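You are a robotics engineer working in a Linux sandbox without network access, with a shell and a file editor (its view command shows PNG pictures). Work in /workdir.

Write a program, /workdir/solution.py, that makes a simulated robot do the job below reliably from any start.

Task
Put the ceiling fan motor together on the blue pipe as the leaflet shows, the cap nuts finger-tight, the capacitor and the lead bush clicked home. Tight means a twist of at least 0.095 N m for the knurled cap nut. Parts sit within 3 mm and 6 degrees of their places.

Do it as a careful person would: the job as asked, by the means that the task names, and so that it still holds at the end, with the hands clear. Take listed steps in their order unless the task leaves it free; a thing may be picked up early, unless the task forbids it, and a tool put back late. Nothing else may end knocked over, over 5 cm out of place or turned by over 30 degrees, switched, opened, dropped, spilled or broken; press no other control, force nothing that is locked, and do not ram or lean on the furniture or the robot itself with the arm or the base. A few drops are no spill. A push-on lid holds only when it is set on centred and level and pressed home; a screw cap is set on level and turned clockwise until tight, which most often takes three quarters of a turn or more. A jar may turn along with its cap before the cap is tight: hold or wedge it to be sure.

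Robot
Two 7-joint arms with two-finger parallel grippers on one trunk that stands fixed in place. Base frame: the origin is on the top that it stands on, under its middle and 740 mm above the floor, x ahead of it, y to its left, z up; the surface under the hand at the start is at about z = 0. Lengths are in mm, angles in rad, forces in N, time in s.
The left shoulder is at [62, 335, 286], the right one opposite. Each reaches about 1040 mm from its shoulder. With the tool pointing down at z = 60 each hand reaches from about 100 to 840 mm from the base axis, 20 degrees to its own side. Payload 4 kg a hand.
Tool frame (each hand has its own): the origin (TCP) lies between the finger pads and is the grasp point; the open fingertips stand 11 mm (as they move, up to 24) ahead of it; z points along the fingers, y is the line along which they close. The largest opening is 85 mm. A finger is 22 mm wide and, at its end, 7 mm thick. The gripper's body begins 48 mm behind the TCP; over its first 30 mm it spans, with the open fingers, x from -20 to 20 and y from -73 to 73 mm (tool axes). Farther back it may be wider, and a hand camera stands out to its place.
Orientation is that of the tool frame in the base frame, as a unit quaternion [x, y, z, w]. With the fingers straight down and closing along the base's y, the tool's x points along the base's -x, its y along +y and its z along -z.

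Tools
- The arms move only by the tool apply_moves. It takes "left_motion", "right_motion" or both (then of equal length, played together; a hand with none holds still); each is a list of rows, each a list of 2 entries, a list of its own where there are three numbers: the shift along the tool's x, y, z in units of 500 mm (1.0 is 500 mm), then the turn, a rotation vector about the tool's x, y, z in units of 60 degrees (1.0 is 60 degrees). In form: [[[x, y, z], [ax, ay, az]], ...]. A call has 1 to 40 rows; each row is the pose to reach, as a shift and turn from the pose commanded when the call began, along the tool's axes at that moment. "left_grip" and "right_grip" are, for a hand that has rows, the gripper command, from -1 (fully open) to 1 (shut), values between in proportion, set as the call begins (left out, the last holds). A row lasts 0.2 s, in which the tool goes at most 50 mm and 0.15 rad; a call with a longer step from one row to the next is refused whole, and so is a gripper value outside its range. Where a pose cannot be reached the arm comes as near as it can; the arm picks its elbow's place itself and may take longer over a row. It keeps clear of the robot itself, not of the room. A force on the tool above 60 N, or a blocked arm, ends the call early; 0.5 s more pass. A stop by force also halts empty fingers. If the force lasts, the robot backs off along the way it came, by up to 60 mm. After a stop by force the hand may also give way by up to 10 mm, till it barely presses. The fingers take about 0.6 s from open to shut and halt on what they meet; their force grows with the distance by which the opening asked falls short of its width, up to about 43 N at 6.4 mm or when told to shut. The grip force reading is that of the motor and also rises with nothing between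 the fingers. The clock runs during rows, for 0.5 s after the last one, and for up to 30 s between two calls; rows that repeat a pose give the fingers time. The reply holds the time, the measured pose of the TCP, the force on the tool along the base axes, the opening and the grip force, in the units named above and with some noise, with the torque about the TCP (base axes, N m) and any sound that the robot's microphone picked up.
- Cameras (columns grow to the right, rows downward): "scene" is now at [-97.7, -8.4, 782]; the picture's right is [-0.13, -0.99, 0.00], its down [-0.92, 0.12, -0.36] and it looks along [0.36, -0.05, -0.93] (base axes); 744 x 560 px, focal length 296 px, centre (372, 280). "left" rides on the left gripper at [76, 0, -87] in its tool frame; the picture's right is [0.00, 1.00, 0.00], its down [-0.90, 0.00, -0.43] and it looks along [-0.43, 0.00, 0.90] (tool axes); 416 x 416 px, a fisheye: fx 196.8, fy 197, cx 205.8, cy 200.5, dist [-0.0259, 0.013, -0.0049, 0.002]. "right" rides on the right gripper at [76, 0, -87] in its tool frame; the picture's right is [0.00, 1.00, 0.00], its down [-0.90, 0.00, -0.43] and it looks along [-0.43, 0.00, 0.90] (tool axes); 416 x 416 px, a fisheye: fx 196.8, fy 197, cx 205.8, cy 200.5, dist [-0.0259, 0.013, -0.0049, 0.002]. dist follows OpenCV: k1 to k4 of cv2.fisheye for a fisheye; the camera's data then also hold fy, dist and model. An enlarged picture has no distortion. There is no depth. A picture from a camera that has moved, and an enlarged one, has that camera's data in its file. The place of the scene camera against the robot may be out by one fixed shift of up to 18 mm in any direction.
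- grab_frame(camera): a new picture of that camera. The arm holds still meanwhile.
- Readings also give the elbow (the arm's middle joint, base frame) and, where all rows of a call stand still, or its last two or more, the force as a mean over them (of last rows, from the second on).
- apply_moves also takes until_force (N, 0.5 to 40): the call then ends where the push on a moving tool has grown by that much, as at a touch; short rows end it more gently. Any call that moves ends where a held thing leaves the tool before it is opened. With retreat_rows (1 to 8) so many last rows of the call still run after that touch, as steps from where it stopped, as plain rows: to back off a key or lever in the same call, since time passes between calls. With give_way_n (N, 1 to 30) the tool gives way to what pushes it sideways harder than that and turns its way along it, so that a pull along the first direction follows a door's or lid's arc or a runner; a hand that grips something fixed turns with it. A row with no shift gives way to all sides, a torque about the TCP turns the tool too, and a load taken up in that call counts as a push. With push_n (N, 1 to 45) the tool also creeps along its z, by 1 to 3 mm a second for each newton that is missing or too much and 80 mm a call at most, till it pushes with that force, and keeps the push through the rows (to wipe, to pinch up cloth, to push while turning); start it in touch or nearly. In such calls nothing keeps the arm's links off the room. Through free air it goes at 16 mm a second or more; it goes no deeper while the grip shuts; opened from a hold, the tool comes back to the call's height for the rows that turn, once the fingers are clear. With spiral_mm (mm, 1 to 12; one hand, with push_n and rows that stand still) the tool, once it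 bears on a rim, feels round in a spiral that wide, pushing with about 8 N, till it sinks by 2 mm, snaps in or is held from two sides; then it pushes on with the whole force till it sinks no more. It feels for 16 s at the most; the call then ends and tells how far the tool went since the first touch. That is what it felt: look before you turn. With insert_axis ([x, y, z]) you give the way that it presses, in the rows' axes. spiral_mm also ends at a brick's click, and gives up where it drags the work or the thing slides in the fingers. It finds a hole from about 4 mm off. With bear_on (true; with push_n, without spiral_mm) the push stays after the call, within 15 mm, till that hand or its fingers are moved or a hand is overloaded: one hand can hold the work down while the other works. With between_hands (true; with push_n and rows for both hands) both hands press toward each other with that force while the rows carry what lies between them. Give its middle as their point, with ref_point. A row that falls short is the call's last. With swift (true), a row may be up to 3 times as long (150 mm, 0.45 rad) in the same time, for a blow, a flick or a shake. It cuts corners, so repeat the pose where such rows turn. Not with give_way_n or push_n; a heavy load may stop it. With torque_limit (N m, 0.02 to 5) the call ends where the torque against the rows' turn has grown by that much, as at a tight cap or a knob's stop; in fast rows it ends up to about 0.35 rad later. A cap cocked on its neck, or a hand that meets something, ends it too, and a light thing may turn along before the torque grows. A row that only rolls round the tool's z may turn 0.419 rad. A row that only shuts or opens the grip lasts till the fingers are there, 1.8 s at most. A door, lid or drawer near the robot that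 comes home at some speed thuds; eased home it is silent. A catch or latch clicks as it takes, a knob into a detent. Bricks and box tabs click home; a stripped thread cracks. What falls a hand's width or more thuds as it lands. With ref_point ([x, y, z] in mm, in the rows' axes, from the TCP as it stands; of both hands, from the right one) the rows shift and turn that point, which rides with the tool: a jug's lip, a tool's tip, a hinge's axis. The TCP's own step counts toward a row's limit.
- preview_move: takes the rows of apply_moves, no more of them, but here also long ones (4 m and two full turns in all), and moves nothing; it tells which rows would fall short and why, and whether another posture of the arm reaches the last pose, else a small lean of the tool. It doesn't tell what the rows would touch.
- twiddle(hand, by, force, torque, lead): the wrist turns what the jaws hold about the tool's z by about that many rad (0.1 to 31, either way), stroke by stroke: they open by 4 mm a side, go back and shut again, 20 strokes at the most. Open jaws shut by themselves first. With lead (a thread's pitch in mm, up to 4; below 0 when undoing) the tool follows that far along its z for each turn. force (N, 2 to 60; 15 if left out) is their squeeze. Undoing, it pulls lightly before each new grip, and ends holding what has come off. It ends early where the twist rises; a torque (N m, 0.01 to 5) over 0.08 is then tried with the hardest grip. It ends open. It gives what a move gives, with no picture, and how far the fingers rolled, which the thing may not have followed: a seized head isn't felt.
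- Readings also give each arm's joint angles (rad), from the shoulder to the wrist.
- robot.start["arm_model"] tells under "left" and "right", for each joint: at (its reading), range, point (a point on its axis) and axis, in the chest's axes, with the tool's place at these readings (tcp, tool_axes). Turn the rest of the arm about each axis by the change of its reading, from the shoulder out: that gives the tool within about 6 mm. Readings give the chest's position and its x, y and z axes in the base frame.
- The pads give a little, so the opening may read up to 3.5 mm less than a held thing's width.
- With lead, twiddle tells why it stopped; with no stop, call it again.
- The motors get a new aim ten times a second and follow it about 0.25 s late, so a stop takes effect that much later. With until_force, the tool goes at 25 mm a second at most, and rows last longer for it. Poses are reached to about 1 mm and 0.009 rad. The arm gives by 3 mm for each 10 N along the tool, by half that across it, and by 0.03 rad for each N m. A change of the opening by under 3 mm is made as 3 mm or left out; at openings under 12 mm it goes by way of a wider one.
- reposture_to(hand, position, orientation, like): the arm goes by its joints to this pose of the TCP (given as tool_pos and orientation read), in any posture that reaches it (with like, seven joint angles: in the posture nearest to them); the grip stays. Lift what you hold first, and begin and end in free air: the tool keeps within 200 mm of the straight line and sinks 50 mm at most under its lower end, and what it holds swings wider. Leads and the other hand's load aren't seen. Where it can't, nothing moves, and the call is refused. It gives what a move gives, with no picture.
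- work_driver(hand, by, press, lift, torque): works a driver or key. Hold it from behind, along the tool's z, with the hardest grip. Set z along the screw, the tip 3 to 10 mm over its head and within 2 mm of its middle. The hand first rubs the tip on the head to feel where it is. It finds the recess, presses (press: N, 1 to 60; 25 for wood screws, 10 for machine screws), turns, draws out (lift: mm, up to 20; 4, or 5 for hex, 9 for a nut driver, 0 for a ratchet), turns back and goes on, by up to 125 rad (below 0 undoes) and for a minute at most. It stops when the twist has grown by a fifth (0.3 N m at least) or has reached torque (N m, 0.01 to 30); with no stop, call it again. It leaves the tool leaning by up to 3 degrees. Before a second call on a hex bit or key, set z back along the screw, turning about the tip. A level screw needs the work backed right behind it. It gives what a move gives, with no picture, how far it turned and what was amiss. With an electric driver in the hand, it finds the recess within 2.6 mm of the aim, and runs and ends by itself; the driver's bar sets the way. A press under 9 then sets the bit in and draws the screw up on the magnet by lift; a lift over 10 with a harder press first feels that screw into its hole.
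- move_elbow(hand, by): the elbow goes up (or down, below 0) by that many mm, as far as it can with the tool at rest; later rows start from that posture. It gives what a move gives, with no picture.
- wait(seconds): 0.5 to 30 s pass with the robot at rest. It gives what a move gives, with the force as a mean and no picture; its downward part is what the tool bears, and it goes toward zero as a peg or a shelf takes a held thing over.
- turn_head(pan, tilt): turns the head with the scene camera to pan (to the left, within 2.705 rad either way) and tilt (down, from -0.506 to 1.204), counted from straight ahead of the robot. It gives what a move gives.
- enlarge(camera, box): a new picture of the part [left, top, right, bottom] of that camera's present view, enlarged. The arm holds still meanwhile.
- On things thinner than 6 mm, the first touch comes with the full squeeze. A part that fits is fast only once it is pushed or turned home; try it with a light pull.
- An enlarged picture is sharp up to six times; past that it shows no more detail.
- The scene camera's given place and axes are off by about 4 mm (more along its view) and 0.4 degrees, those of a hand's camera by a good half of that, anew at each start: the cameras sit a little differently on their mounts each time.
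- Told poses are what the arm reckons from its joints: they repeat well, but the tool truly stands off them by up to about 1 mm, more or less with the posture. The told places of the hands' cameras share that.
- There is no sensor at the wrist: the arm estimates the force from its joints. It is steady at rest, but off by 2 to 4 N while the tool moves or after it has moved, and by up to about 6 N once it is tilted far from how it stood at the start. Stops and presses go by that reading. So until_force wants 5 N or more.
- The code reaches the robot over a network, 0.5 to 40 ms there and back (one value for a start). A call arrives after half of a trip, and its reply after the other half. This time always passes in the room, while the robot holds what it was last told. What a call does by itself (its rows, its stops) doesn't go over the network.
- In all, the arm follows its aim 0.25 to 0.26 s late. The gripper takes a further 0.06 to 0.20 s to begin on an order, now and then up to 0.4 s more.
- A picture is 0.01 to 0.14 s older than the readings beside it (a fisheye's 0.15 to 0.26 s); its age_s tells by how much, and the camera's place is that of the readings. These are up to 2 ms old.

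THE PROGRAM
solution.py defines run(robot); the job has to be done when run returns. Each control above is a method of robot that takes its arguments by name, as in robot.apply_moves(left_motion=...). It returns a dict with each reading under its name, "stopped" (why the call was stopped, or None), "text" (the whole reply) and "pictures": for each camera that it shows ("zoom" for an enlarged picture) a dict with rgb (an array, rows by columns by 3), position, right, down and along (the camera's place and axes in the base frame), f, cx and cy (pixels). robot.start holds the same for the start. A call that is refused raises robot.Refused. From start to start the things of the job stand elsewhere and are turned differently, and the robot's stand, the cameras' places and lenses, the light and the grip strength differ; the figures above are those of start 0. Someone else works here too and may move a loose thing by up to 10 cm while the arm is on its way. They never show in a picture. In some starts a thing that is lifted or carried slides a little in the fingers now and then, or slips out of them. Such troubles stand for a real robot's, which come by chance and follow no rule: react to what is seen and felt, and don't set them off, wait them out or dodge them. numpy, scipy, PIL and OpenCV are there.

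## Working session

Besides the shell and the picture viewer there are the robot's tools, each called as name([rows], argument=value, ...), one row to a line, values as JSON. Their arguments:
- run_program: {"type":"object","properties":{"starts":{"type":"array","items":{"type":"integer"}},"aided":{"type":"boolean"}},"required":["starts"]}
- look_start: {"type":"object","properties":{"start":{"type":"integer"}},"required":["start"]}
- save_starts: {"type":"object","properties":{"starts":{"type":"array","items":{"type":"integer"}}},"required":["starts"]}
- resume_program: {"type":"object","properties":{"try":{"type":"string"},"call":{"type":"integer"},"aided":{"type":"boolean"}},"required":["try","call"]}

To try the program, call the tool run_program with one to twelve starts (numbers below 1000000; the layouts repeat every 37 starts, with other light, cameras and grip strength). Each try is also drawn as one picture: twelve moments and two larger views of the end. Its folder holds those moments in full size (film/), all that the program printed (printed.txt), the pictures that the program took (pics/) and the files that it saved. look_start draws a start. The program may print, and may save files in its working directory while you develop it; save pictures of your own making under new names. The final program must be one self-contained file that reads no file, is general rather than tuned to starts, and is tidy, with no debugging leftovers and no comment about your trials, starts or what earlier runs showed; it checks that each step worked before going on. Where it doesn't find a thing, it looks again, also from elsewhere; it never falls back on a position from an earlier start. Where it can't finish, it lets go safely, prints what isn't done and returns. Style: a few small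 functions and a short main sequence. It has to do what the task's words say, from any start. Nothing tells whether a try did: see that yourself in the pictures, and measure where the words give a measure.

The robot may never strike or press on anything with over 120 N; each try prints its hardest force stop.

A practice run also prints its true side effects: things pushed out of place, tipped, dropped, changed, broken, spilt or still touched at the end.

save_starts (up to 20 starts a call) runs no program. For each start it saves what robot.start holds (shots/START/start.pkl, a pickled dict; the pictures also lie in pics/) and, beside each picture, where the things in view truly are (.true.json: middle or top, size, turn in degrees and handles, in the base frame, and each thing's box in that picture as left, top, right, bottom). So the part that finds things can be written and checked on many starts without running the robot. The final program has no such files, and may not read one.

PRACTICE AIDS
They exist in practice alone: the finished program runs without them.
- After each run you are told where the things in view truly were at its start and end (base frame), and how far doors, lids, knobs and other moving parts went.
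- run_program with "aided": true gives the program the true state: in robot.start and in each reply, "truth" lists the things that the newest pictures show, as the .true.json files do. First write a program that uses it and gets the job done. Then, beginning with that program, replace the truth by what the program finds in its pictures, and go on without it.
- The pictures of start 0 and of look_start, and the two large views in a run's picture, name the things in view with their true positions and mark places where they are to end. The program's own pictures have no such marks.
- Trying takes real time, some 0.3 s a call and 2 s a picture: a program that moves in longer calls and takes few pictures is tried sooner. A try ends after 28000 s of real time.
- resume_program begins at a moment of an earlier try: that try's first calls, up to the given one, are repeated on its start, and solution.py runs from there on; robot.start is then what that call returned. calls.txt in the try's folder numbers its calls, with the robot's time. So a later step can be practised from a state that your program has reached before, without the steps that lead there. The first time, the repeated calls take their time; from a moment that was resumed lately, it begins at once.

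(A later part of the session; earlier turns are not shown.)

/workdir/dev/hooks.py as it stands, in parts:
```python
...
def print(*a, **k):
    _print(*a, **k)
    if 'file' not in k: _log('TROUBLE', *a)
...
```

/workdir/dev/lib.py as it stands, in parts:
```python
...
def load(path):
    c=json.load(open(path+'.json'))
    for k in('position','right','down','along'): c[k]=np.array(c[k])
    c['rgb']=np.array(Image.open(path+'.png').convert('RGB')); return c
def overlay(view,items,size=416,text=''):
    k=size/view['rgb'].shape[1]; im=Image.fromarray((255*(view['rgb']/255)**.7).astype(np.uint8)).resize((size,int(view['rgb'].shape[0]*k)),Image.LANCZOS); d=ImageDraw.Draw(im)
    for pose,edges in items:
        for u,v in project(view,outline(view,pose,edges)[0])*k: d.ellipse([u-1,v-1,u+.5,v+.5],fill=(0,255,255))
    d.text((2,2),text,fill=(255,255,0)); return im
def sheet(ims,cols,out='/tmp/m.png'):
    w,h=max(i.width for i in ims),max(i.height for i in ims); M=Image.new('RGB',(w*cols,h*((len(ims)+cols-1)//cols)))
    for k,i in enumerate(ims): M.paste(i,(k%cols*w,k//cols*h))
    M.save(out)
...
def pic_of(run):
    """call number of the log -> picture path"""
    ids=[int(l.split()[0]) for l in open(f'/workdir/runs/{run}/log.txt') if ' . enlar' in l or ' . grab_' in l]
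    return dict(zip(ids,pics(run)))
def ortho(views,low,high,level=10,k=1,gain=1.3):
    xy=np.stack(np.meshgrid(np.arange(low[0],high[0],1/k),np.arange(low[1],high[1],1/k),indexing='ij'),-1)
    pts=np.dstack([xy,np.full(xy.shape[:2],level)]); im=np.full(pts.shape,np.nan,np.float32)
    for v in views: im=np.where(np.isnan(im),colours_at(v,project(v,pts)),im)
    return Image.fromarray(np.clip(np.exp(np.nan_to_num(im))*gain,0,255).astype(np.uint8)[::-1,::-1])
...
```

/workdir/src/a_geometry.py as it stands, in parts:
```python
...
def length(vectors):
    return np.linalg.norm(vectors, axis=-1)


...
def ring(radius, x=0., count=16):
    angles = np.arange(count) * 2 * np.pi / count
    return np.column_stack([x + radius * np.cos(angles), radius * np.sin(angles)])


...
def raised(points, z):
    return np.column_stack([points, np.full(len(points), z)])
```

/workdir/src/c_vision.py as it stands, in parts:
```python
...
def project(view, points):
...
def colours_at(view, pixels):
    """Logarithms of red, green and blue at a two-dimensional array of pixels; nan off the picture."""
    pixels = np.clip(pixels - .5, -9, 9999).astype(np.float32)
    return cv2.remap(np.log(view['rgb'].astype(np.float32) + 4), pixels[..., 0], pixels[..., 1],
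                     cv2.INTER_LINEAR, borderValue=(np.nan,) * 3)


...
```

View /tmp/m.png

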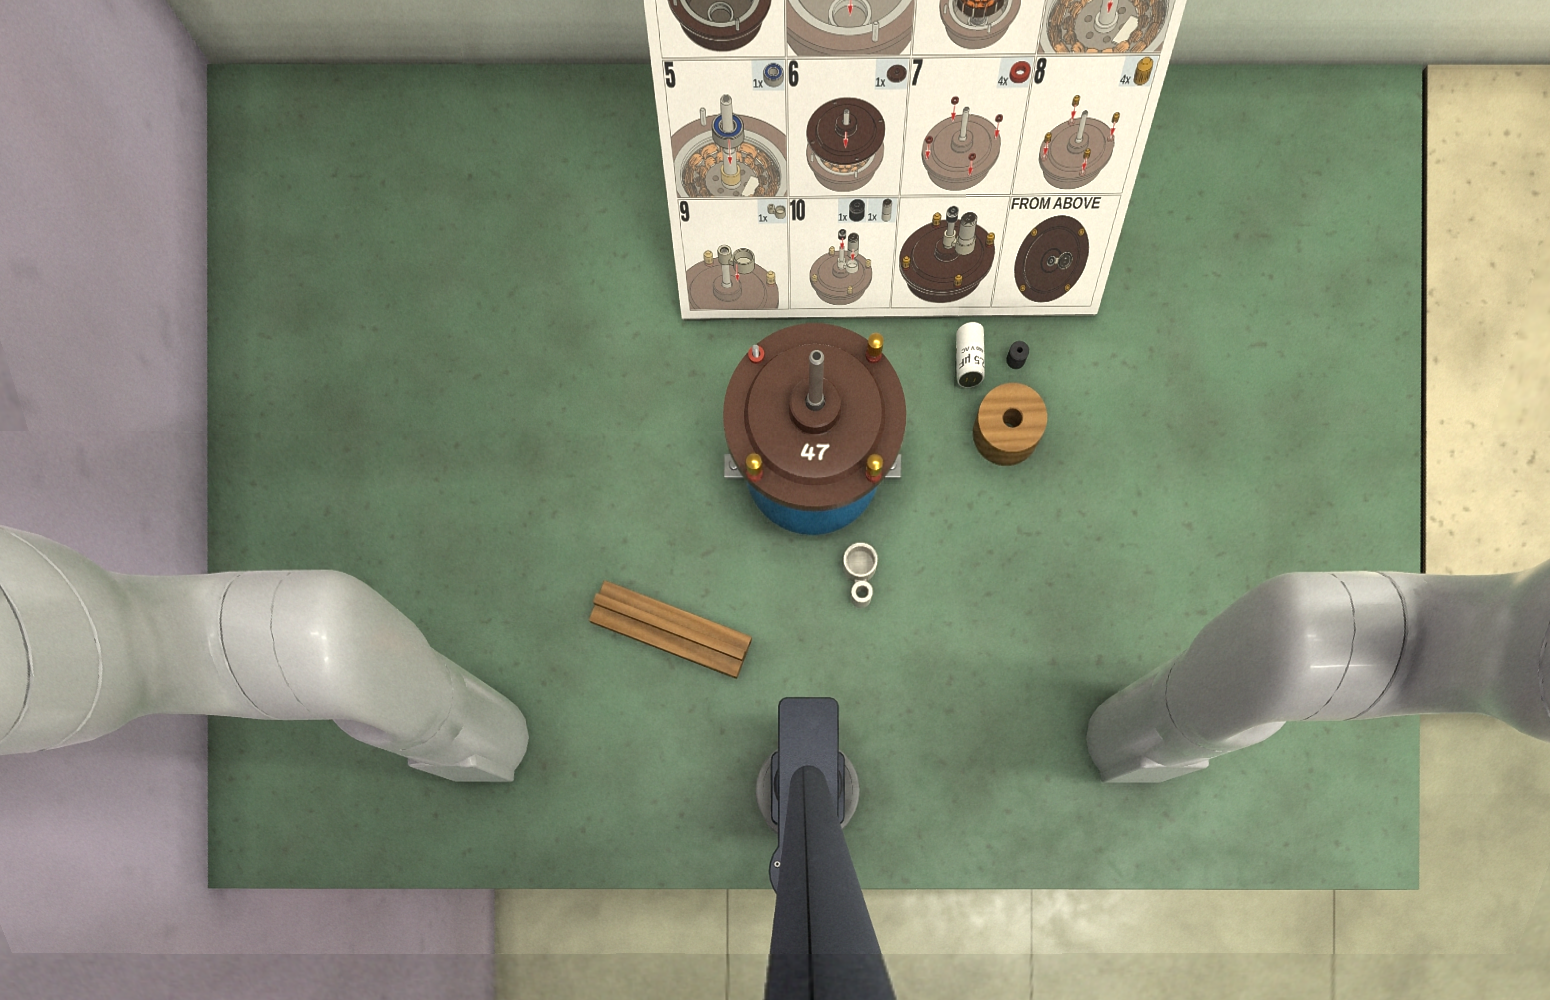

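```bash
cd /workdir && python3 - <<'EOF'
exec(open('/workdir/dev/lib.py').read())
P=pic_of('016_start0'); ids=[i for i in sorted(P) if i in (331,333,336,338,340,342,349,354,362,408,412,422,444,449,471,478,511,532)]
print(ids)
sheet([overlay(load(P[i]),[],380,str(i)+str(load(P[i])['position'].round())) for i in ids],5)
EOF
awk '$1>=328 && $1<=372' runs/016_start0/log.txt | cut -c1-230
```

```text
[331, 333, 336, 338, 340, 349, 354, 362, 408, 412, 422, 444, 449, 471, 478, 511, 532]
 328    528     . enlar {'camera': 'left'} 
 328    528   fit is_seated q 0.57 x -0.10 -0.38 0.63 0.000 0.000 -0.000 [281.1 48.2 95.9 | tilt 0.0 yaw 30.0] TRUTH rled cap nut [281.0, 48.0, 103.0] foot 95.0 tilt 0 yaw 29.0
 328    528 install nut
 328    528 search
 329    535     . repos l  [421.4  -4.  214.9] F [-1.2 -2.  -0.4] gap 25.6  
 330    536     . apply l {'left_grip': -1.0} [421.4  -3.9 215. ] F [-1.3 -2.  -0.4] gap 85.2  
 331    536     . enlar {'camera': 'left'} 
 331    536 update lying capacitor 438,-159 95; rest 361,-200 71; clip 201,-53 93; rail 168,140 92; bush 444,-211 99
 331    536 search
 332    544     . repos l  [ 441.3 -119.1  214.7] F [ 0.5 -1.2 -1.9] gap 85.2  
 333    544     . enlar {'camera': 'left'} 
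 333    544 update rest 373,-199 99; lying capacitor 437,-159 90; bush 444,-211 99; clip 201,-53 93; rail 168,140 92
 333    544 search
 334    549     . repos l  [539.9  93.5 305.3] F [-0.7 -0.3  0. ] gap 85.2  
 335    551     . repos l  [540.5  94.1 215.2] F [-0.6 -0.5  0.7] gap 85.2  
 336    551     . enlar {'camera': 'left'} 
 336    551 update rest 373,-199 99; lying capacitor 437,-159 90; bush 444,-211 99; clip 201,-53 93; rail 168,140 92
 336    551 search
 337    554     . repos l  [540.5  -5.6 215.9] F [-2.4 -1.3 -1.7] gap 85.2  
 338    554     . enlar {'camera': 'left'} 
 338    554 update rest 373,-199 99; lying capacitor 437,-159 90; bush 444,-211 99; clip 201,-53 93; rail 168,140 92
 338    554 search
 339    556     . repos l  [ 540.3 -105.7  215.1] F [-1.5  0.7 -1.1] gap 85.2  
 340    556     . enlar {'camera': 'left'} 
 340    556 update rest 373,-199 99; lying capacitor 437,-159 90; bush 444,-211 99; clip 201,-53 93; rail 168,140 92
 340    556 search
 341    558     . repos l  [ 540.  -106.2  304.5] F [-2.7 -1.1  0. ] gap 85.2  
 342    563     . repos l  [250.  432.9 214.6] F [ 0.  -0.5 -0.8] gap 85.2  
 343    563     . enlar {'camera': 'left'} 
 343    563 update nut 147,417 98; rest 373,-199 99; lying capacitor 437,-159 90; bush 444,-211 99; clip 201,-53 93; rail 168,140 92
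 344    565     . repos l  [330.5 329.3 339.7] F [-1.5 -3.4 -2.5] gap 85.2  
 345    569     . repos l  [549.7 330.5 620.3] F [ 0.3 -0.2 -1.1] gap 85.2  
 346    573     . repos r  [ 329.8 -330.1  339.9] F [ 0.1  0.4 -0.4] gap 26.0  
 347    577     . repos r  [173.2 390.7 220.2] F [0.9 0.8 0.1] gap 26.0  
 348    578     . apply r {'right_grip': -1.0} [173.2 390.7 220.2] F [ 0.6  0.8 -0.1] gap 85.2  
 349    578     . enlar {'camera': 'right'} 
 349    578 update nut 148,416 93; rest 373,-199 99; lying capacitor 437,-159 90; bush 444,-211 99; clip 201,-53 93; rail 168,140 92
 349    578 sight right nut [147.5 415.9 0.0 | tilt 0.0 yaw 0.0] tool [152.3 411.1 30.0 | tilt 29.8 yaw 135.0]
 350    580     . apply r  [173.3 389.8 219.9] F [ 0.3  0.5 -0.7] gap 85.2  
 351    580     . previ  right hand would fall short: row 2 (row 2: the arm would meet the robot's body; short by 35.0 mm and 0.0 rad; no clear posture reaches the last pose f
 351    580 TROUBLE nut: the arm cannot get there
 352    584     . repos r  [ 329.9 -120.   340.3] F [-0.4 -1.  -0.9] gap 85.2  
 353    591     . repos r  [173.3 390.  220.2] F [-0.3  1.1  0.3] gap 85.2  
 354    591     . enlar {'camera': 'right'} 
 354    591 update nut 148,415 72; rest 373,-199 99; lying capacitor 437,-159 90; bush 444,-211 99; clip 201,-53 93; rail 168,140 92
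 354    591 sight right nut [147.8 414.7 0.0 | tilt 0.0 yaw 0.0] tool [152.6 409.9 30.0 | tilt 29.8 yaw -45.0]
 355    592     . apply r  [174.  388.7 219.9] F [ 0.   0.6 -0.3] gap 85.2  
 356    592     . previ  right hand would fall short: row 2 (row 2: the arm would meet the robot's body; short by 36.0 mm and 0.0 rad; no clear posture reaches the last pose f
 356    592 TROUBLE nut: the arm cannot get there
 357    598     . repos r  [ 329.7 -329.7  340.4] F [0.6 0.6 0. ] gap 85.2  
 358    602     . repos r  [ 550.  -330.   620.1] F [-0.4 -0.4  0.1] gap 85.2  
 359    606     . repos l  [329.5 329.8 339. ] F [-0.4 -1.4 -0.2] gap 85.2  
 360    608     . repos l  [330.3 119.6 339.1] F [-1.4 -0.5 -1. ] gap 85.2  
 361    612     . repos l  [192.7 441.  218.3] F [ 0.4 -2.5  0.1] gap 85.2  
 362    612     . enlar {'camera': 'left'} 
 362    612 update nut 149,418 89; rest 373,-199 99; lying capacitor 437,-159 90; bush 444,-211 99; clip 201,-53 93; rail 168,140 92
 362    612 sight left nut [148.5 417.7 0.0 | tilt 0.0 yaw 0.0] tool [154.4 421.1 30.0 | tilt 29.8 yaw 30.0]
 363    614     . repos l  [180.3 436.3 219. ] F [-0.1 -0.5 -1.3] gap 85.2  
 364    614     . previ  
 365    615     . apply l {'left_grip': 0.4} [180.3 436.2 219. ] F [-0.1 -0.5 -1.3] gap 25.6  
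 366    617     . apply l  [180.  435.3  82.5] F [-1.1 -1.5  1.1] gap 25.6  
 367    617     . enlar {'camera': 'left'} 
 367    617   fit pick q 0.70 x -1.14 -0.34 -0.004 0.000 0.000 0.000 [147.4 417.3 -0.0 | tilt 0.0 yaw 0.0] TRUTH rled cap nut [148.0, 417.0, 8.0] foot 0.0 tilt 0 yaw -70.0
 368    618     . apply l  [166.6 428.4  56.1] F [ 0.2 -0.3 -0.1] gap 25.6  
 369    620     . apply l {'until_force': 8} [153.6 420.8  30.3] F [ 0.5 -2.1 -0.4] gap 25.6  
 370    621     . apply l {'left_grip': 1.0} [153.7 420.8  30.1] F [ 0.3 -2.4 -0.5] gap 13.2  
 371    622     . apply l  [179.3 435.6  82.2] F [ 0.  -2.  -1.8] gap 13.2  
 372    624     . apply l  [178.4 435.8 220.1] F [ 0.9 -1.3 -1. ] gap 13.2  
 372    624 set_down left
```

View /tmp/m.png

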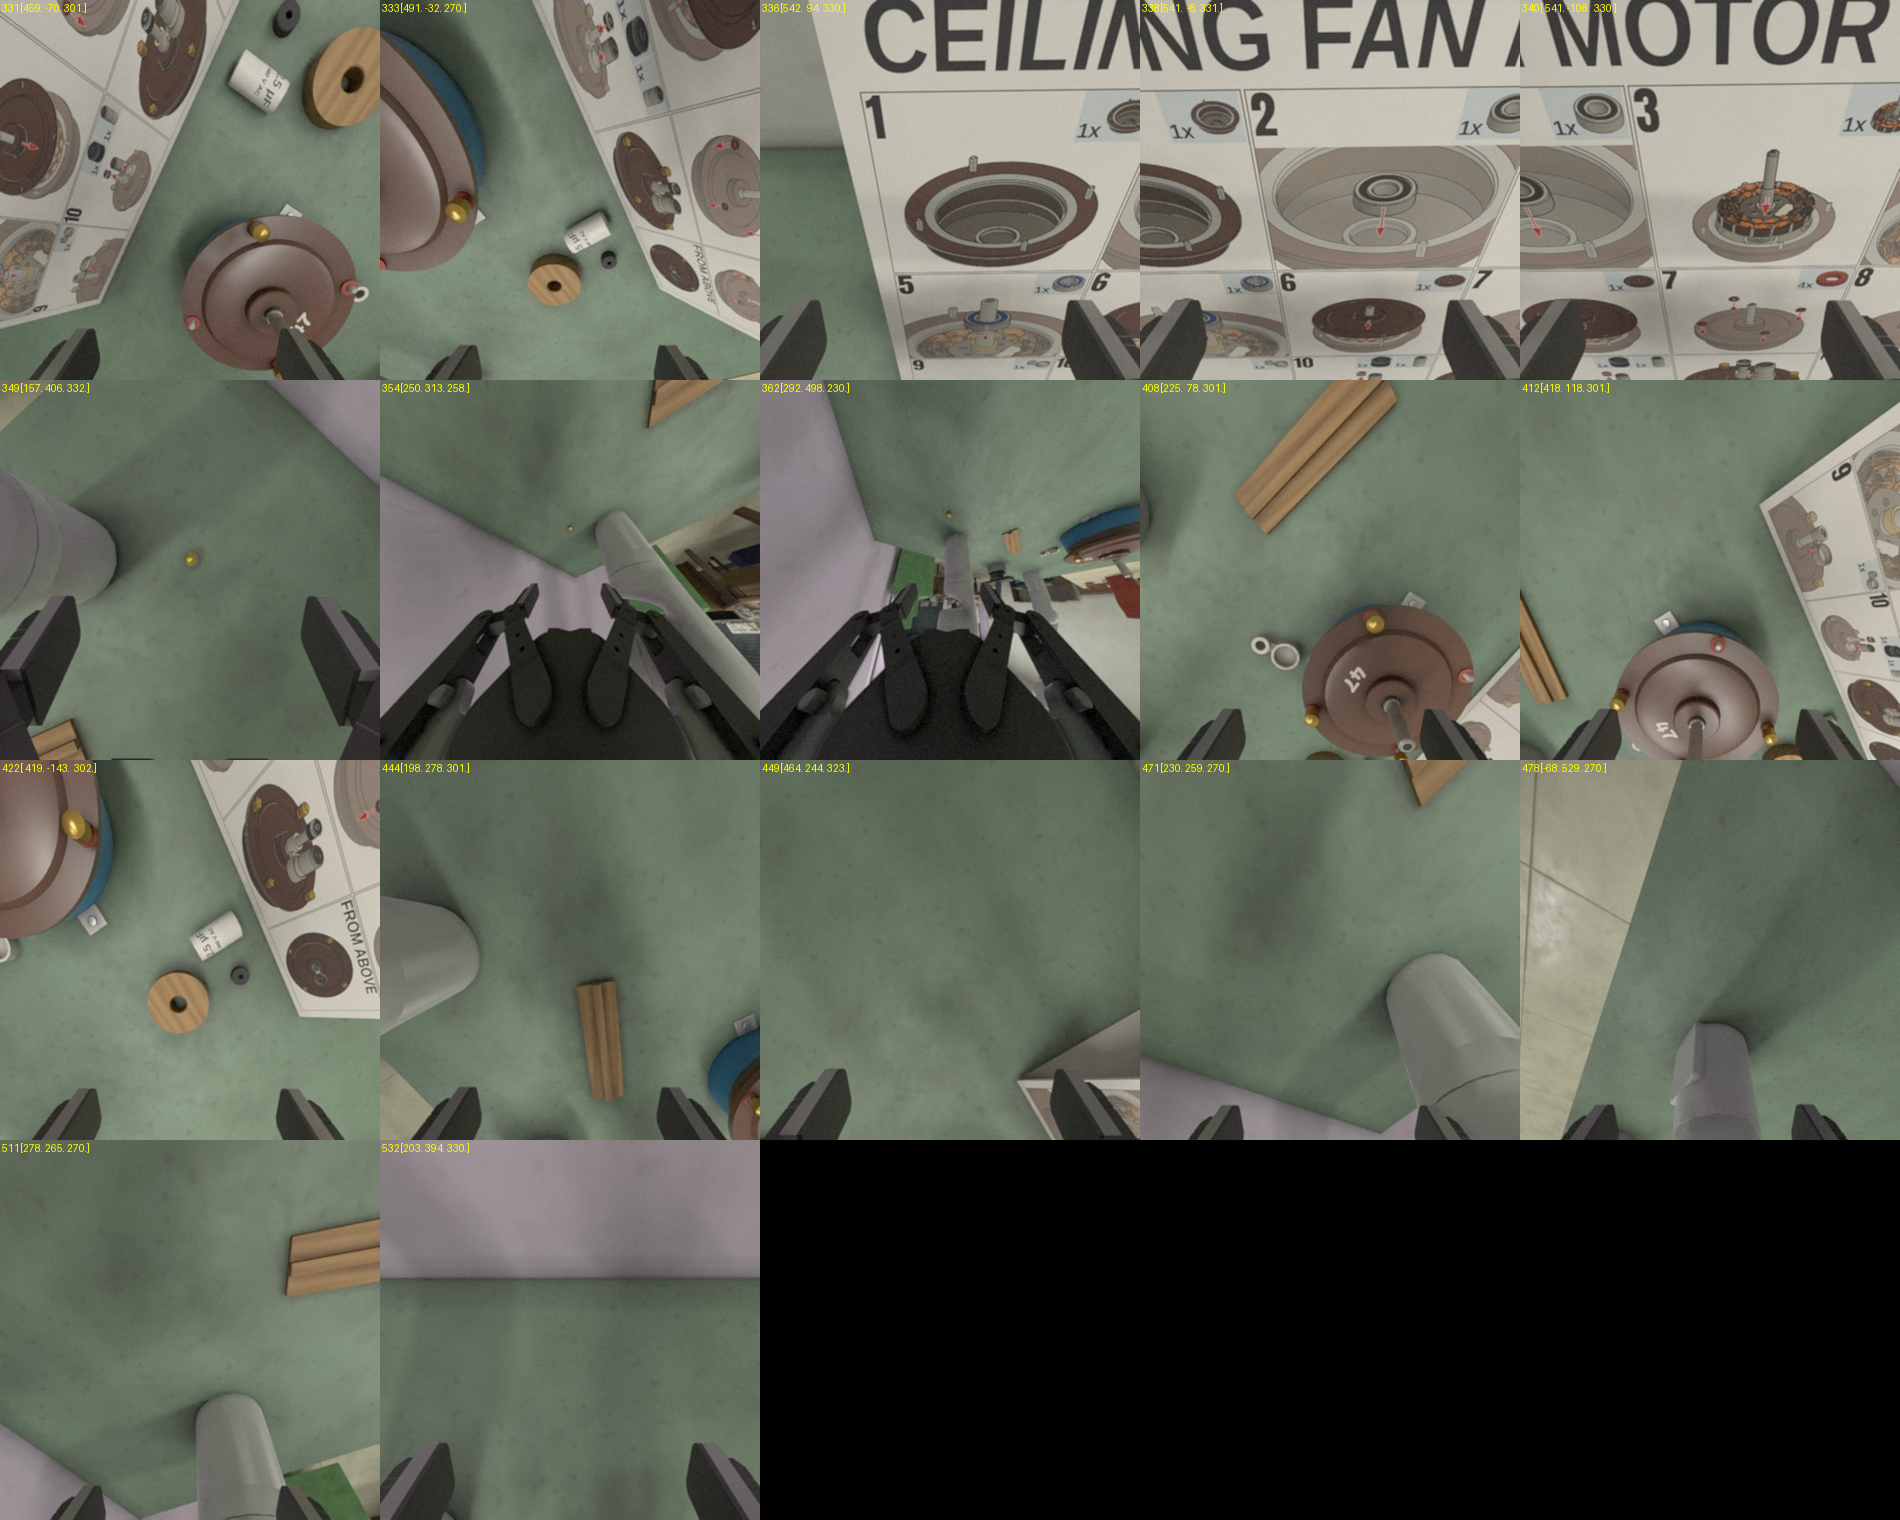

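```bash
cd /workdir && python3 - <<'EOF'
exec(open('/workdir/dev/lib.py').read())
P=pic_of('016_start0'); seen=[]
cover=np.zeros((80,130))
G=np.stack(np.meshgrid(np.arange(-80,720,10),np.arange(-640,660,10),indexing='ij'),-1)
for i in sorted(P):
    if i<405: continue
    v=load(P[i]); im=np.log(v['rgb'].astype(np.float32)+4); hue=im[...,::2]-im[...,1:2]
    px=project(v,np.dstack([G,np.full(G.shape[:2],0)])); c=colours_at(v,px); h=c[...,::2]-c[...,1:2]
    cover+=np.nan_to_num(length(h-(-.2,-.24))<.11)
    if v['position'][2]>700: continue
    m=((hue[...,1]<-.7)&(hue[...,0]<.3)&(hue[...,0]>-.1)).astype(np.uint8)
    n,l,st,ce=cv2.connectedComponentsWithStats(m)
    for k in range(1,n):
        if st[k,4]<15: continue
        ray=v['along']+v['right']*(ce[k,0]-v['cx'])/v['f']+v['down']*(ce[k,1]-v['cy'])/v['f']
        p=v['position']+ray*(7-v['position'][2])/ray[2]; q=v['position']+ray*(103-v['position'][2])/ray[2]
        if length(q[:2]-(334,-5))>95 and length(p[:2]-(373,-199))>50 and length(p[:2]-(168,140))>90: seen.append((i,*p[:2].round(),st[k,4]))
print([tuple(int(x) for x in s) for s in seen])
Image.fromarray((np.minimum(cover,5)*50).astype(np.uint8)[::-1,::-1]).resize((1300,800),0).save('/tmp/m.png')
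EOF
```

```text
[(415, 741, -237, 808), (415, 665, -124, 24), (415, 652, -160, 186), (415, 583, -259, 174), (418, 523, -88, 19), (418, 559, -115, 28), (422, 520, -86, 20), (422, 554, -110, 16), (422, 538, -177, 15), (434, 791, -335, 790), (434, 700, -194, 32), (434, 685, -226, 189), (434, 603, -298, 174), (438, 697, -320, 35), (438, 699, -357, 26), (438, 683, -340, 149), (446, 226, -623, 25), (446, 192, -623, 41), (515, 796, -408, 176), (515, 778, -409, 16), (515, 698, -255, 36), (515, 697, -293, 17), (515, 681, -281, 163), (515, 602, -331, 188), (523, 645, -252, 17), (523, 541, -100, 21), (534, 364, -623, 15), (534, 338, -623, 24), (534, 320, -623, 26), (534, 288, -623, 47), (588, 553, -132, 15), (604, 794, -408, 232), (604, 768, -410, 40), (604, 697, -255, 39), (604, 695, -291, 39), (604, 680, -279, 155), (604, 602, -330, 175), (612, 645, -249, 17), (622, 349, -622, 50), (622, 324, -622, 30), (622, 276, -622, 41), (676, 552, -133, 25), (676, 519, -98, 18), (692, 797, -410, 142), (692, 780, -410, 16), (692, 697, -258, 43), (692, 685, -284, 227), (692, 602, -333, 176), (698, 645, -192, 29), (710, 396, -622, 18), (710, 347, -622, 28), (710, 326, -622, 30), (710, 283, -622, 51), (710, 225, -623, 23), (758, 553, -131, 15), (775, 795, -409, 228), (775, 698, -255, 38), (775, 684, -284, 191), (775, 602, -331, 181), (783, 644, -251, 17), (793, 323, -622, 40), (793, 292, -622, 27), (840, 552, -133, 23), (840, 519, -98, 19), (856, 795, -408, 205), (856, 778, -409, 21), (856, 767, -409, 45), (856, 696, -255, 46), (856, 684, -283, 219), (856, 686, -258, 15), (856, 678, -265, 22), (856, 601, -331, 189), (875, 324, -623, 26), (875, 273, -622, 59), (923, 519, -98, 17), (941, 797, -410, 183), (941, 699, -257, 37), (941, 685, -284, 202), (941, 603, -332, 182), (957, 341, -622, 30), (957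, 296, -622, 33), (957, 266, -622, 21), (957, 199, -622, 16), (1027, 795, -409, 180), (1027, 769, -411, 23), (1027, 697, -257, 45), (1027, 695, -293, 49), (1027, 687, -259, 21), (1027, 681, -280, 173), (1027, 602, -331, 182), (1046, 345, -623, 39), (1046, 291, -623, 78)]
```

View /tmp/m.png

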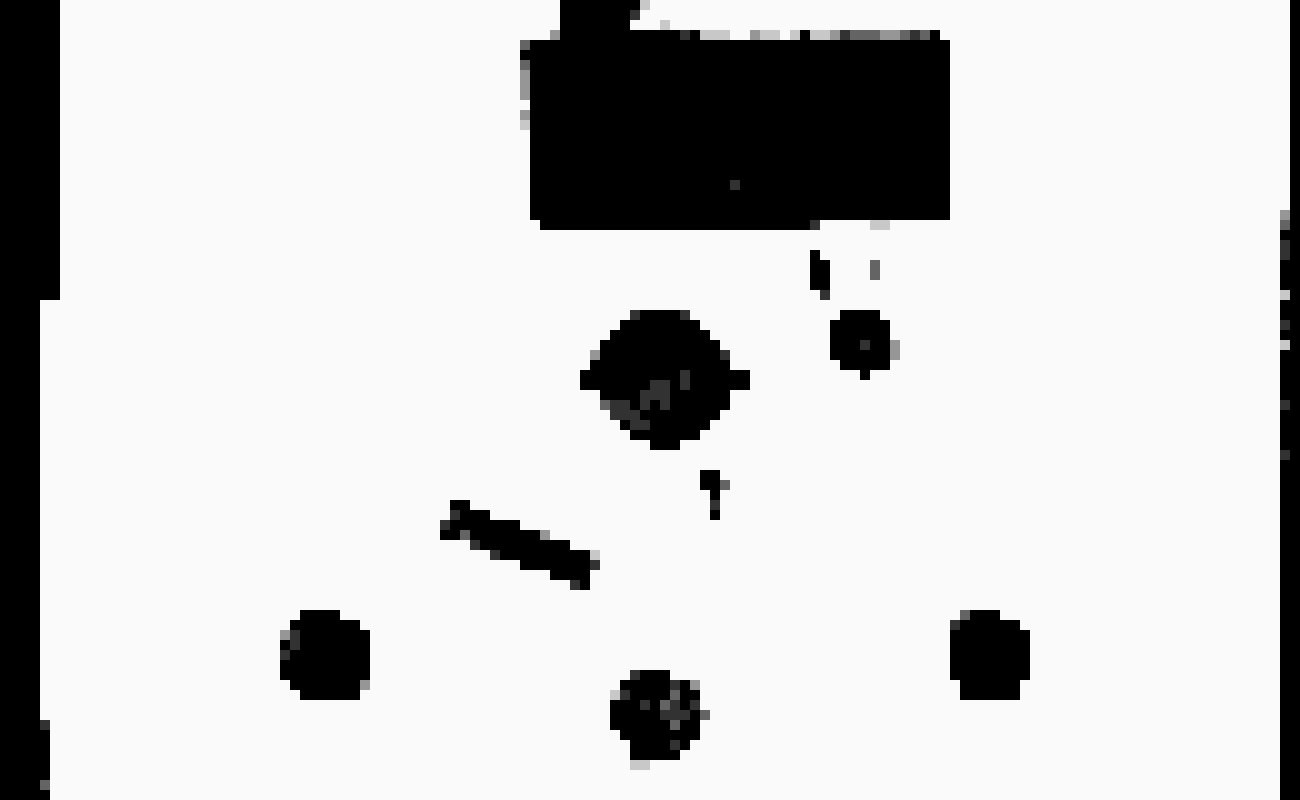

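```bash
cd /workdir && python3 - <<'EOF'
exec(open('/workdir/dev/lib.py').read())
P=pic_of('016_start0')
G=np.stack(np.meshgrid(np.arange(-110,750,2),np.arange(-660,660,2),indexing='ij'),-1)
cover=np.zeros(G.shape[:2]); tot=np.zeros(G.shape[:2])
for i in sorted(P):
    if i<405: continue
    v=load(P[i])
    px=project(v,np.dstack([G,np.full(G.shape[:2],0)])); c=colours_at(v,px); h=c[...,::2]-c[...,1:2]
    cover+=np.nan_to_num(length(h-(-.2,-.24))<.11)
a=Image.fromarray((np.sqrt(np.minimum(cover,40)/40)*255).astype(np.uint8)[::-1,::-1]).resize((1320,860),0).save('/tmp/m.png')
EOF
```

```text
(no output)
```

View /tmp/m.png

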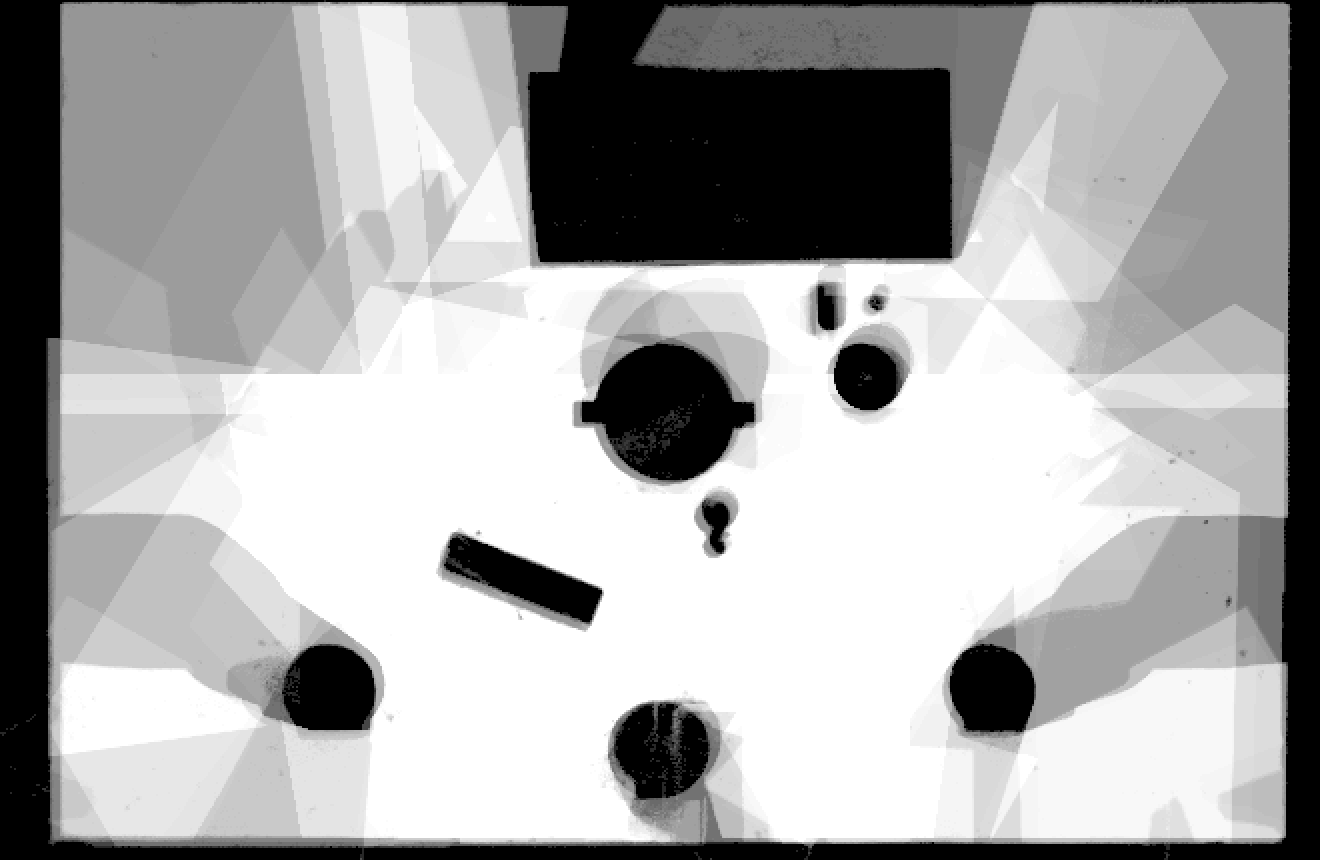

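```bash
cd /workdir && cat > /tmp/cov.py <<'EOF'
exec(open('/workdir/dev/lib.py').read())
run,first=sys.argv[1],int(sys.argv[2])
P=pic_of(run)
G=np.stack(np.meshgrid(np.arange(-110,850,2),np.arange(-700,700,2),indexing='ij'),-1)
cover=np.zeros(G.shape[:2])
for i in sorted(P):
    if i<first: continue
    v=load(P[i])
    px=project(v,np.dstack([G,np.full(G.shape[:2],0)])); c=colours_at(v,px); h=c[...,::2]-c[...,1:2]
    cover+=np.nan_to_num(length(h-(-.2,-.24))<.1)
a=Image.fromarray((np.sqrt(np.minimum(cover,40)/40)*255).astype(np.uint8)[::-1,::-1]).convert('RGB')
ids=[i for i in sorted(P) if P[i].endswith('scene')]; V=[load(P[i]) for i in range(ids[-1],ids[-1]+7)]
b=ortho(V[1:]+V[:1],(-110,-700),(850,700),k=.75)
sheet([b,a],2)
EOF
python3 /tmp/cov.py 016_start9 100; grep -v '    \. ' runs/016_start9/log.txt | cut -c1-210 | grep -v ' update ' | grep -v search | head -50; grep -B3 REFUSED runs/016_start9/log.txt | head -12 | cut -c1-200
```

```text
  17     26   fit prepare q 0.91 x -0.88 4.06 -3.33 0.000 0.000 0.000 [387.8 100.3 -3.3 | tilt 0.0 yaw -90.0] TRUTH rled cap nut [440.0, 202.0, 8.0] foot 0.0 tilt 0 yaw 48.0
  17     26 calibrate left
  28     60   fit calibrate q 0.92 x -0.99 0.25 -1.51 -0.001 0.000 0.001 1.47 -0.61 [386.2 94.2 0.0 | tilt 0.0 yaw -90.0] TRUTH otor housing [385.0, 95.0, 68.0] foot 38.0 tilt 0 yaw -90.0
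  28     60   fit calibrate q 0.49 x 0.000 0.000 0.000 0.000 0.000 0.013 [386.2 94.2 0.0 | tilt 0.0 yaw -90.1] TRUTH otor housing [385.0, 95.0, 68.0] foot 38.0 tilt 0 yaw -90.0
  28     60 calibrate right
  41    100   fit calibrate q 0.90 x 0.45 0.01 3.81 0.001 -0.002 0.002 0.17 1.94 [385.1 93.7 0.0 | tilt 0.0 yaw -90.1] TRUTH otor housing [385.0, 95.0, 68.0] foot 38.0 tilt 0 yaw -90.0
  41    100   fit calibrate q 0.46 x 0.000 0.000 0.000 0.000 0.000 -0.004 [385.1 93.7 0.0 | tilt 0.0 yaw -89.7] TRUTH otor housing [385.0, 95.0, 68.0] foot 38.0 tilt 0 yaw -90.0
  41    100 survey
  51    113 prepare ('[385.1 93.7 0.0 | tilt 0.0 yaw -89.7]', array([-2.8, -6.6,  3.3]), [array([-1. ,  0.2, -1.5, -0.8,  0. ,  0.9]), array([ 0.4,  0. ,  3.8,  1.1, -1.8,  2. ])])
  51    113 install black bearing
  66    162 sight right black bearing [532.0 93.0 0.0 | tilt 0.0 yaw 0.0] tool [532.0 93.0 27.3 | tilt 0.0 yaw 135.0]
  74    182   fit pick q 1.00 x -2.41 0.32 0.001 0.000 0.000 -0.000 [529.6 93.3 0.0 | tilt 0.0 yaw -0.0] TRUTH aled bearing [531.0, 94.0, 5.0] foot 0.0 tilt 0 yaw -133.0
  79    190 put right black bearing 
  82    193   fit measure q 1.00 x -0.14 -0.11 -0.10 0.000 -0.005 -0.000 [392.6 63.7 123.2 | tilt 0.2 yaw -29.6] TRUTH aled bearing [393.0, 65.0, 128.0] foot 123.0 tilt 0 yaw -163.0
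  83    193   fit aimed_seat q 0.57 x 0.08 -0.65 -0.07 0.000 0.000 0.005 [384.4 93.7 -0.1 | tilt 0.0 yaw -89.4] TRUTH otor housing [385.0, 95.0, 68.0] foot 38.0 tilt 0 yaw -90.0
  89    205 confirm right black bearing
  90    205   fit is_seated q 1.00 x -0.07 0.50 0.36 0.000 0.000 -0.000 [384.6 94.1 44.3 | tilt 0.0 yaw -29.7] TRUTH aled bearing [385.0, 95.0, 49.0] foot 44.0 tilt 0 yaw -163.0
  90    205 install stator
  96    214   fit study q 0.35 x -2.80 0.31 -0.34 0.016 0.033 0.000 [452.8 -92.9 13.9 | tilt 32.8 yaw -5.3] TRUTH stator rest [423.0, -92.0, 13.0] foot 0.0 tilt 0 yaw -82.0
  96    214 sight left stator [452.8 -92.9 13.9 | tilt 32.8 yaw -5.3] tool [501.2 -54.5 107.1 | tilt 37.2 yaw -67.2]
 104    231   fit pick q 0.16 x 0.15 0.90 0.21 -0.009 -0.004 0.000 [453.0 -92.0 13.8 | tilt 32.9 yaw -5.3] TRUTH stator rest [423.0, -92.0, 13.0] foot 0.0 tilt 0 yaw -82.0
 105    232 TROUBLE stator: it is not there as expected
 111    247   fit study q 0.61 x -0.36 -0.75 -1.15 -0.006 0.003 0.000 [457.3 -81.1 12.5 | tilt 25.9 yaw -1.4] TRUTH d fan stator [484.0, -75.0, 64.0] foot -20.0 tilt 23 yaw -20.0
 111    247 sight left stator [457.3 -81.1 12.5 | tilt 25.9 yaw -1.4] tool [500.7 -67.6 115.5 | tilt 12.6 yaw -13.1]
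 116    254   fit pick q 0.53 x -0.08 0.07 -0.05 -0.003 0.002 0.000 [457.2 -81.0 12.5 | tilt 26.1 yaw -1.5] TRUTH d fan stator [484.0, -75.0, 64.0] foot -20.0 tilt 23 yaw -20.0
 121    261 put left stator 
 124    265   fit measure q 0.76 x 1.97 -0.08 0.26 -0.001 0.019 0.000 [317.5 93.0 123.5 | tilt 1.1 yaw 15.3] TRUTH d fan stator [315.0, 94.0, 180.0] foot 120.0 tilt 1 yaw -5.0
 124    265   fit measure q 0.79 x 1.03 -0.07 1.72 -0.001 0.026 0.000 [317.7 93.0 121.9 | tilt 1.5 yaw 15.3] TRUTH d fan stator [315.0, 94.0, 180.0] foot 120.0 tilt 1 yaw -5.0
 125    265   fit aimed_seat q 0.79 x -0.38 1.49 0.01 0.000 0.000 -0.000 [386.5 94.1 44.0 | tilt 0.0 yaw -89.7] TRUTH aled bearing [385.0, 95.0, 49.0] foot 44.0 tilt 0 yaw -163.0
 130    276 confirm left stator
 131    276   fit is_seated q 0.77 x -0.24 0.13 0.83 0.000 0.000 -0.000 [386.3 94.2 45.8 | tilt 0.0 yaw 15.3] TRUTH d fan stator [385.0, 95.0, 104.0] foot 45.0 tilt 0 yaw -11.0
 131    276 install spacer
 176    408    REFUSED reposture_to it found no way there; nothing moved
 176    408 TROUBLE spacer: reposture_to was refused: it found no way there; nothing moved
 176    408 survey
 186    415 TROUBLE spacer: it was not found where it can be taken
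 244    589    REFUSED reposture_to it found no way there; nothing moved
 244    589 TROUBLE spacer: reposture_to was refused: it found no way there; nothing moved
 246    594 survey
 256    604 TROUBLE spacer: it was not found where it can be taken
 315    775    REFUSED reposture_to it found no way there; nothing moved
 315    775 TROUBLE spacer: reposture_to was refused: it found no way there; nothing moved
 317    780 survey
 327    791 TROUBLE spacer: it was not found where it can be taken
 380    961    REFUSED reposture_to it found no way there; nothing moved
 380    961 TROUBLE spacer: reposture_to was refused: it found no way there; nothing moved
 380    961 survey
 390    969 TROUBLE spacer: it was not found where it can be taken
 443   1134    REFUSED reposture_to it found no way there; nothing moved
 443   1134 TROUBLE spacer: reposture_to was refused: it found no way there; nothing moved
 174    401 search
 175    403     . repos l  [ 191.  -308.7  304.6] F [ 0.2  1.8 -0.2] gap 85.1  
 176    408     . repos l  [329.9 119.8 340.1] F [-0.8  1.   1.1] gap 85.1  
 176    408    REFUSED reposture_to it found no way there; nothing moved
--
 242    581 search
 243    583     . repos l  [ 192.3 -308.6  304.6] F [-0.5  1.   0.3] gap 85.1  
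 244    589     . repos l  [330.3 120.4 340.2] F [0.2 0.3 0.9] gap 85.1  
 244    589    REFUSED reposture_to it found no way there; nothing moved
--
 313    768 search
 314    770     . repos l  [ 191.8 -308.4  304.3] F [ 1.8  1.9 -1.9] gap 85.1  
```

View /tmp/m.png

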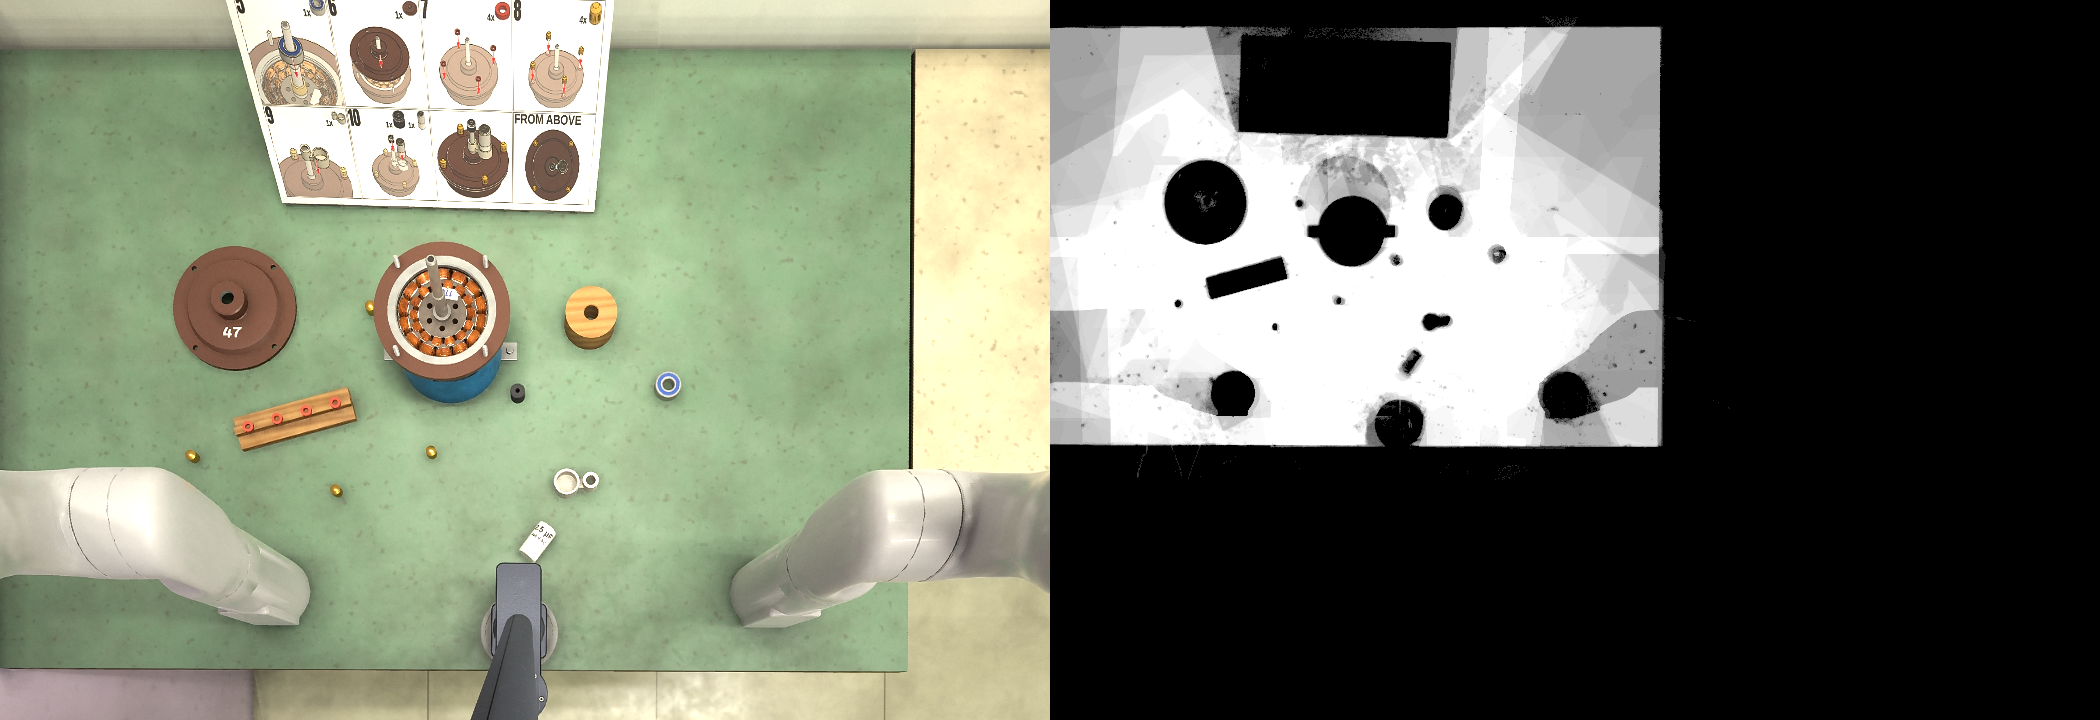

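```bash
cd /workdir && cat > /tmp/feet.py <<'EOF'
exec(open('/workdir/dev/lib.py').read())
ims=[]
for run,first,foot in (('016_start0',405,(60,330)),('016_start0',405,(0,0)),('016_start9',131,(60,-330))):
    P=pic_of(run); best={}
    for i in sorted(P):
        if i<first: continue
        v=load(P[i])
        if v['position'][2]>700: continue
        d=v['position'][:2]-foot; b=int((np.degrees(np.arctan2(d[1],d[0]))%360)//60)
        px=project(v,raised(ring(60)+foot,0))
        if (px>0).all() and (px<v['rgb'].shape[0]).all() and (raised(ring(60)+foot,0)-v['position']).dot(v['along']).min()>0:
            s=np.ptp(px,axis=0).min()
            if s>best.get(b,(0,))[0]: best[b]=(s,i,v,px)
    for b,(s,i,v,px) in sorted(best.items()):
        c=px.mean(0); h=np.ptp(px,axis=0).max()*.8
        im=Image.fromarray((255*(v['rgb']/255)**.6).astype(np.uint8)).crop((*(c-h),*(c+h))).resize((380,380),Image.LANCZOS); ImageDraw.Draw(im).text((2,2),f'{run} {foot} {i} az{b*60}',fill=(255,255,0)); ims.append(im)
sheet(ims,4)
EOF
python3 /tmp/feet.py
```

```text
(no output)
```

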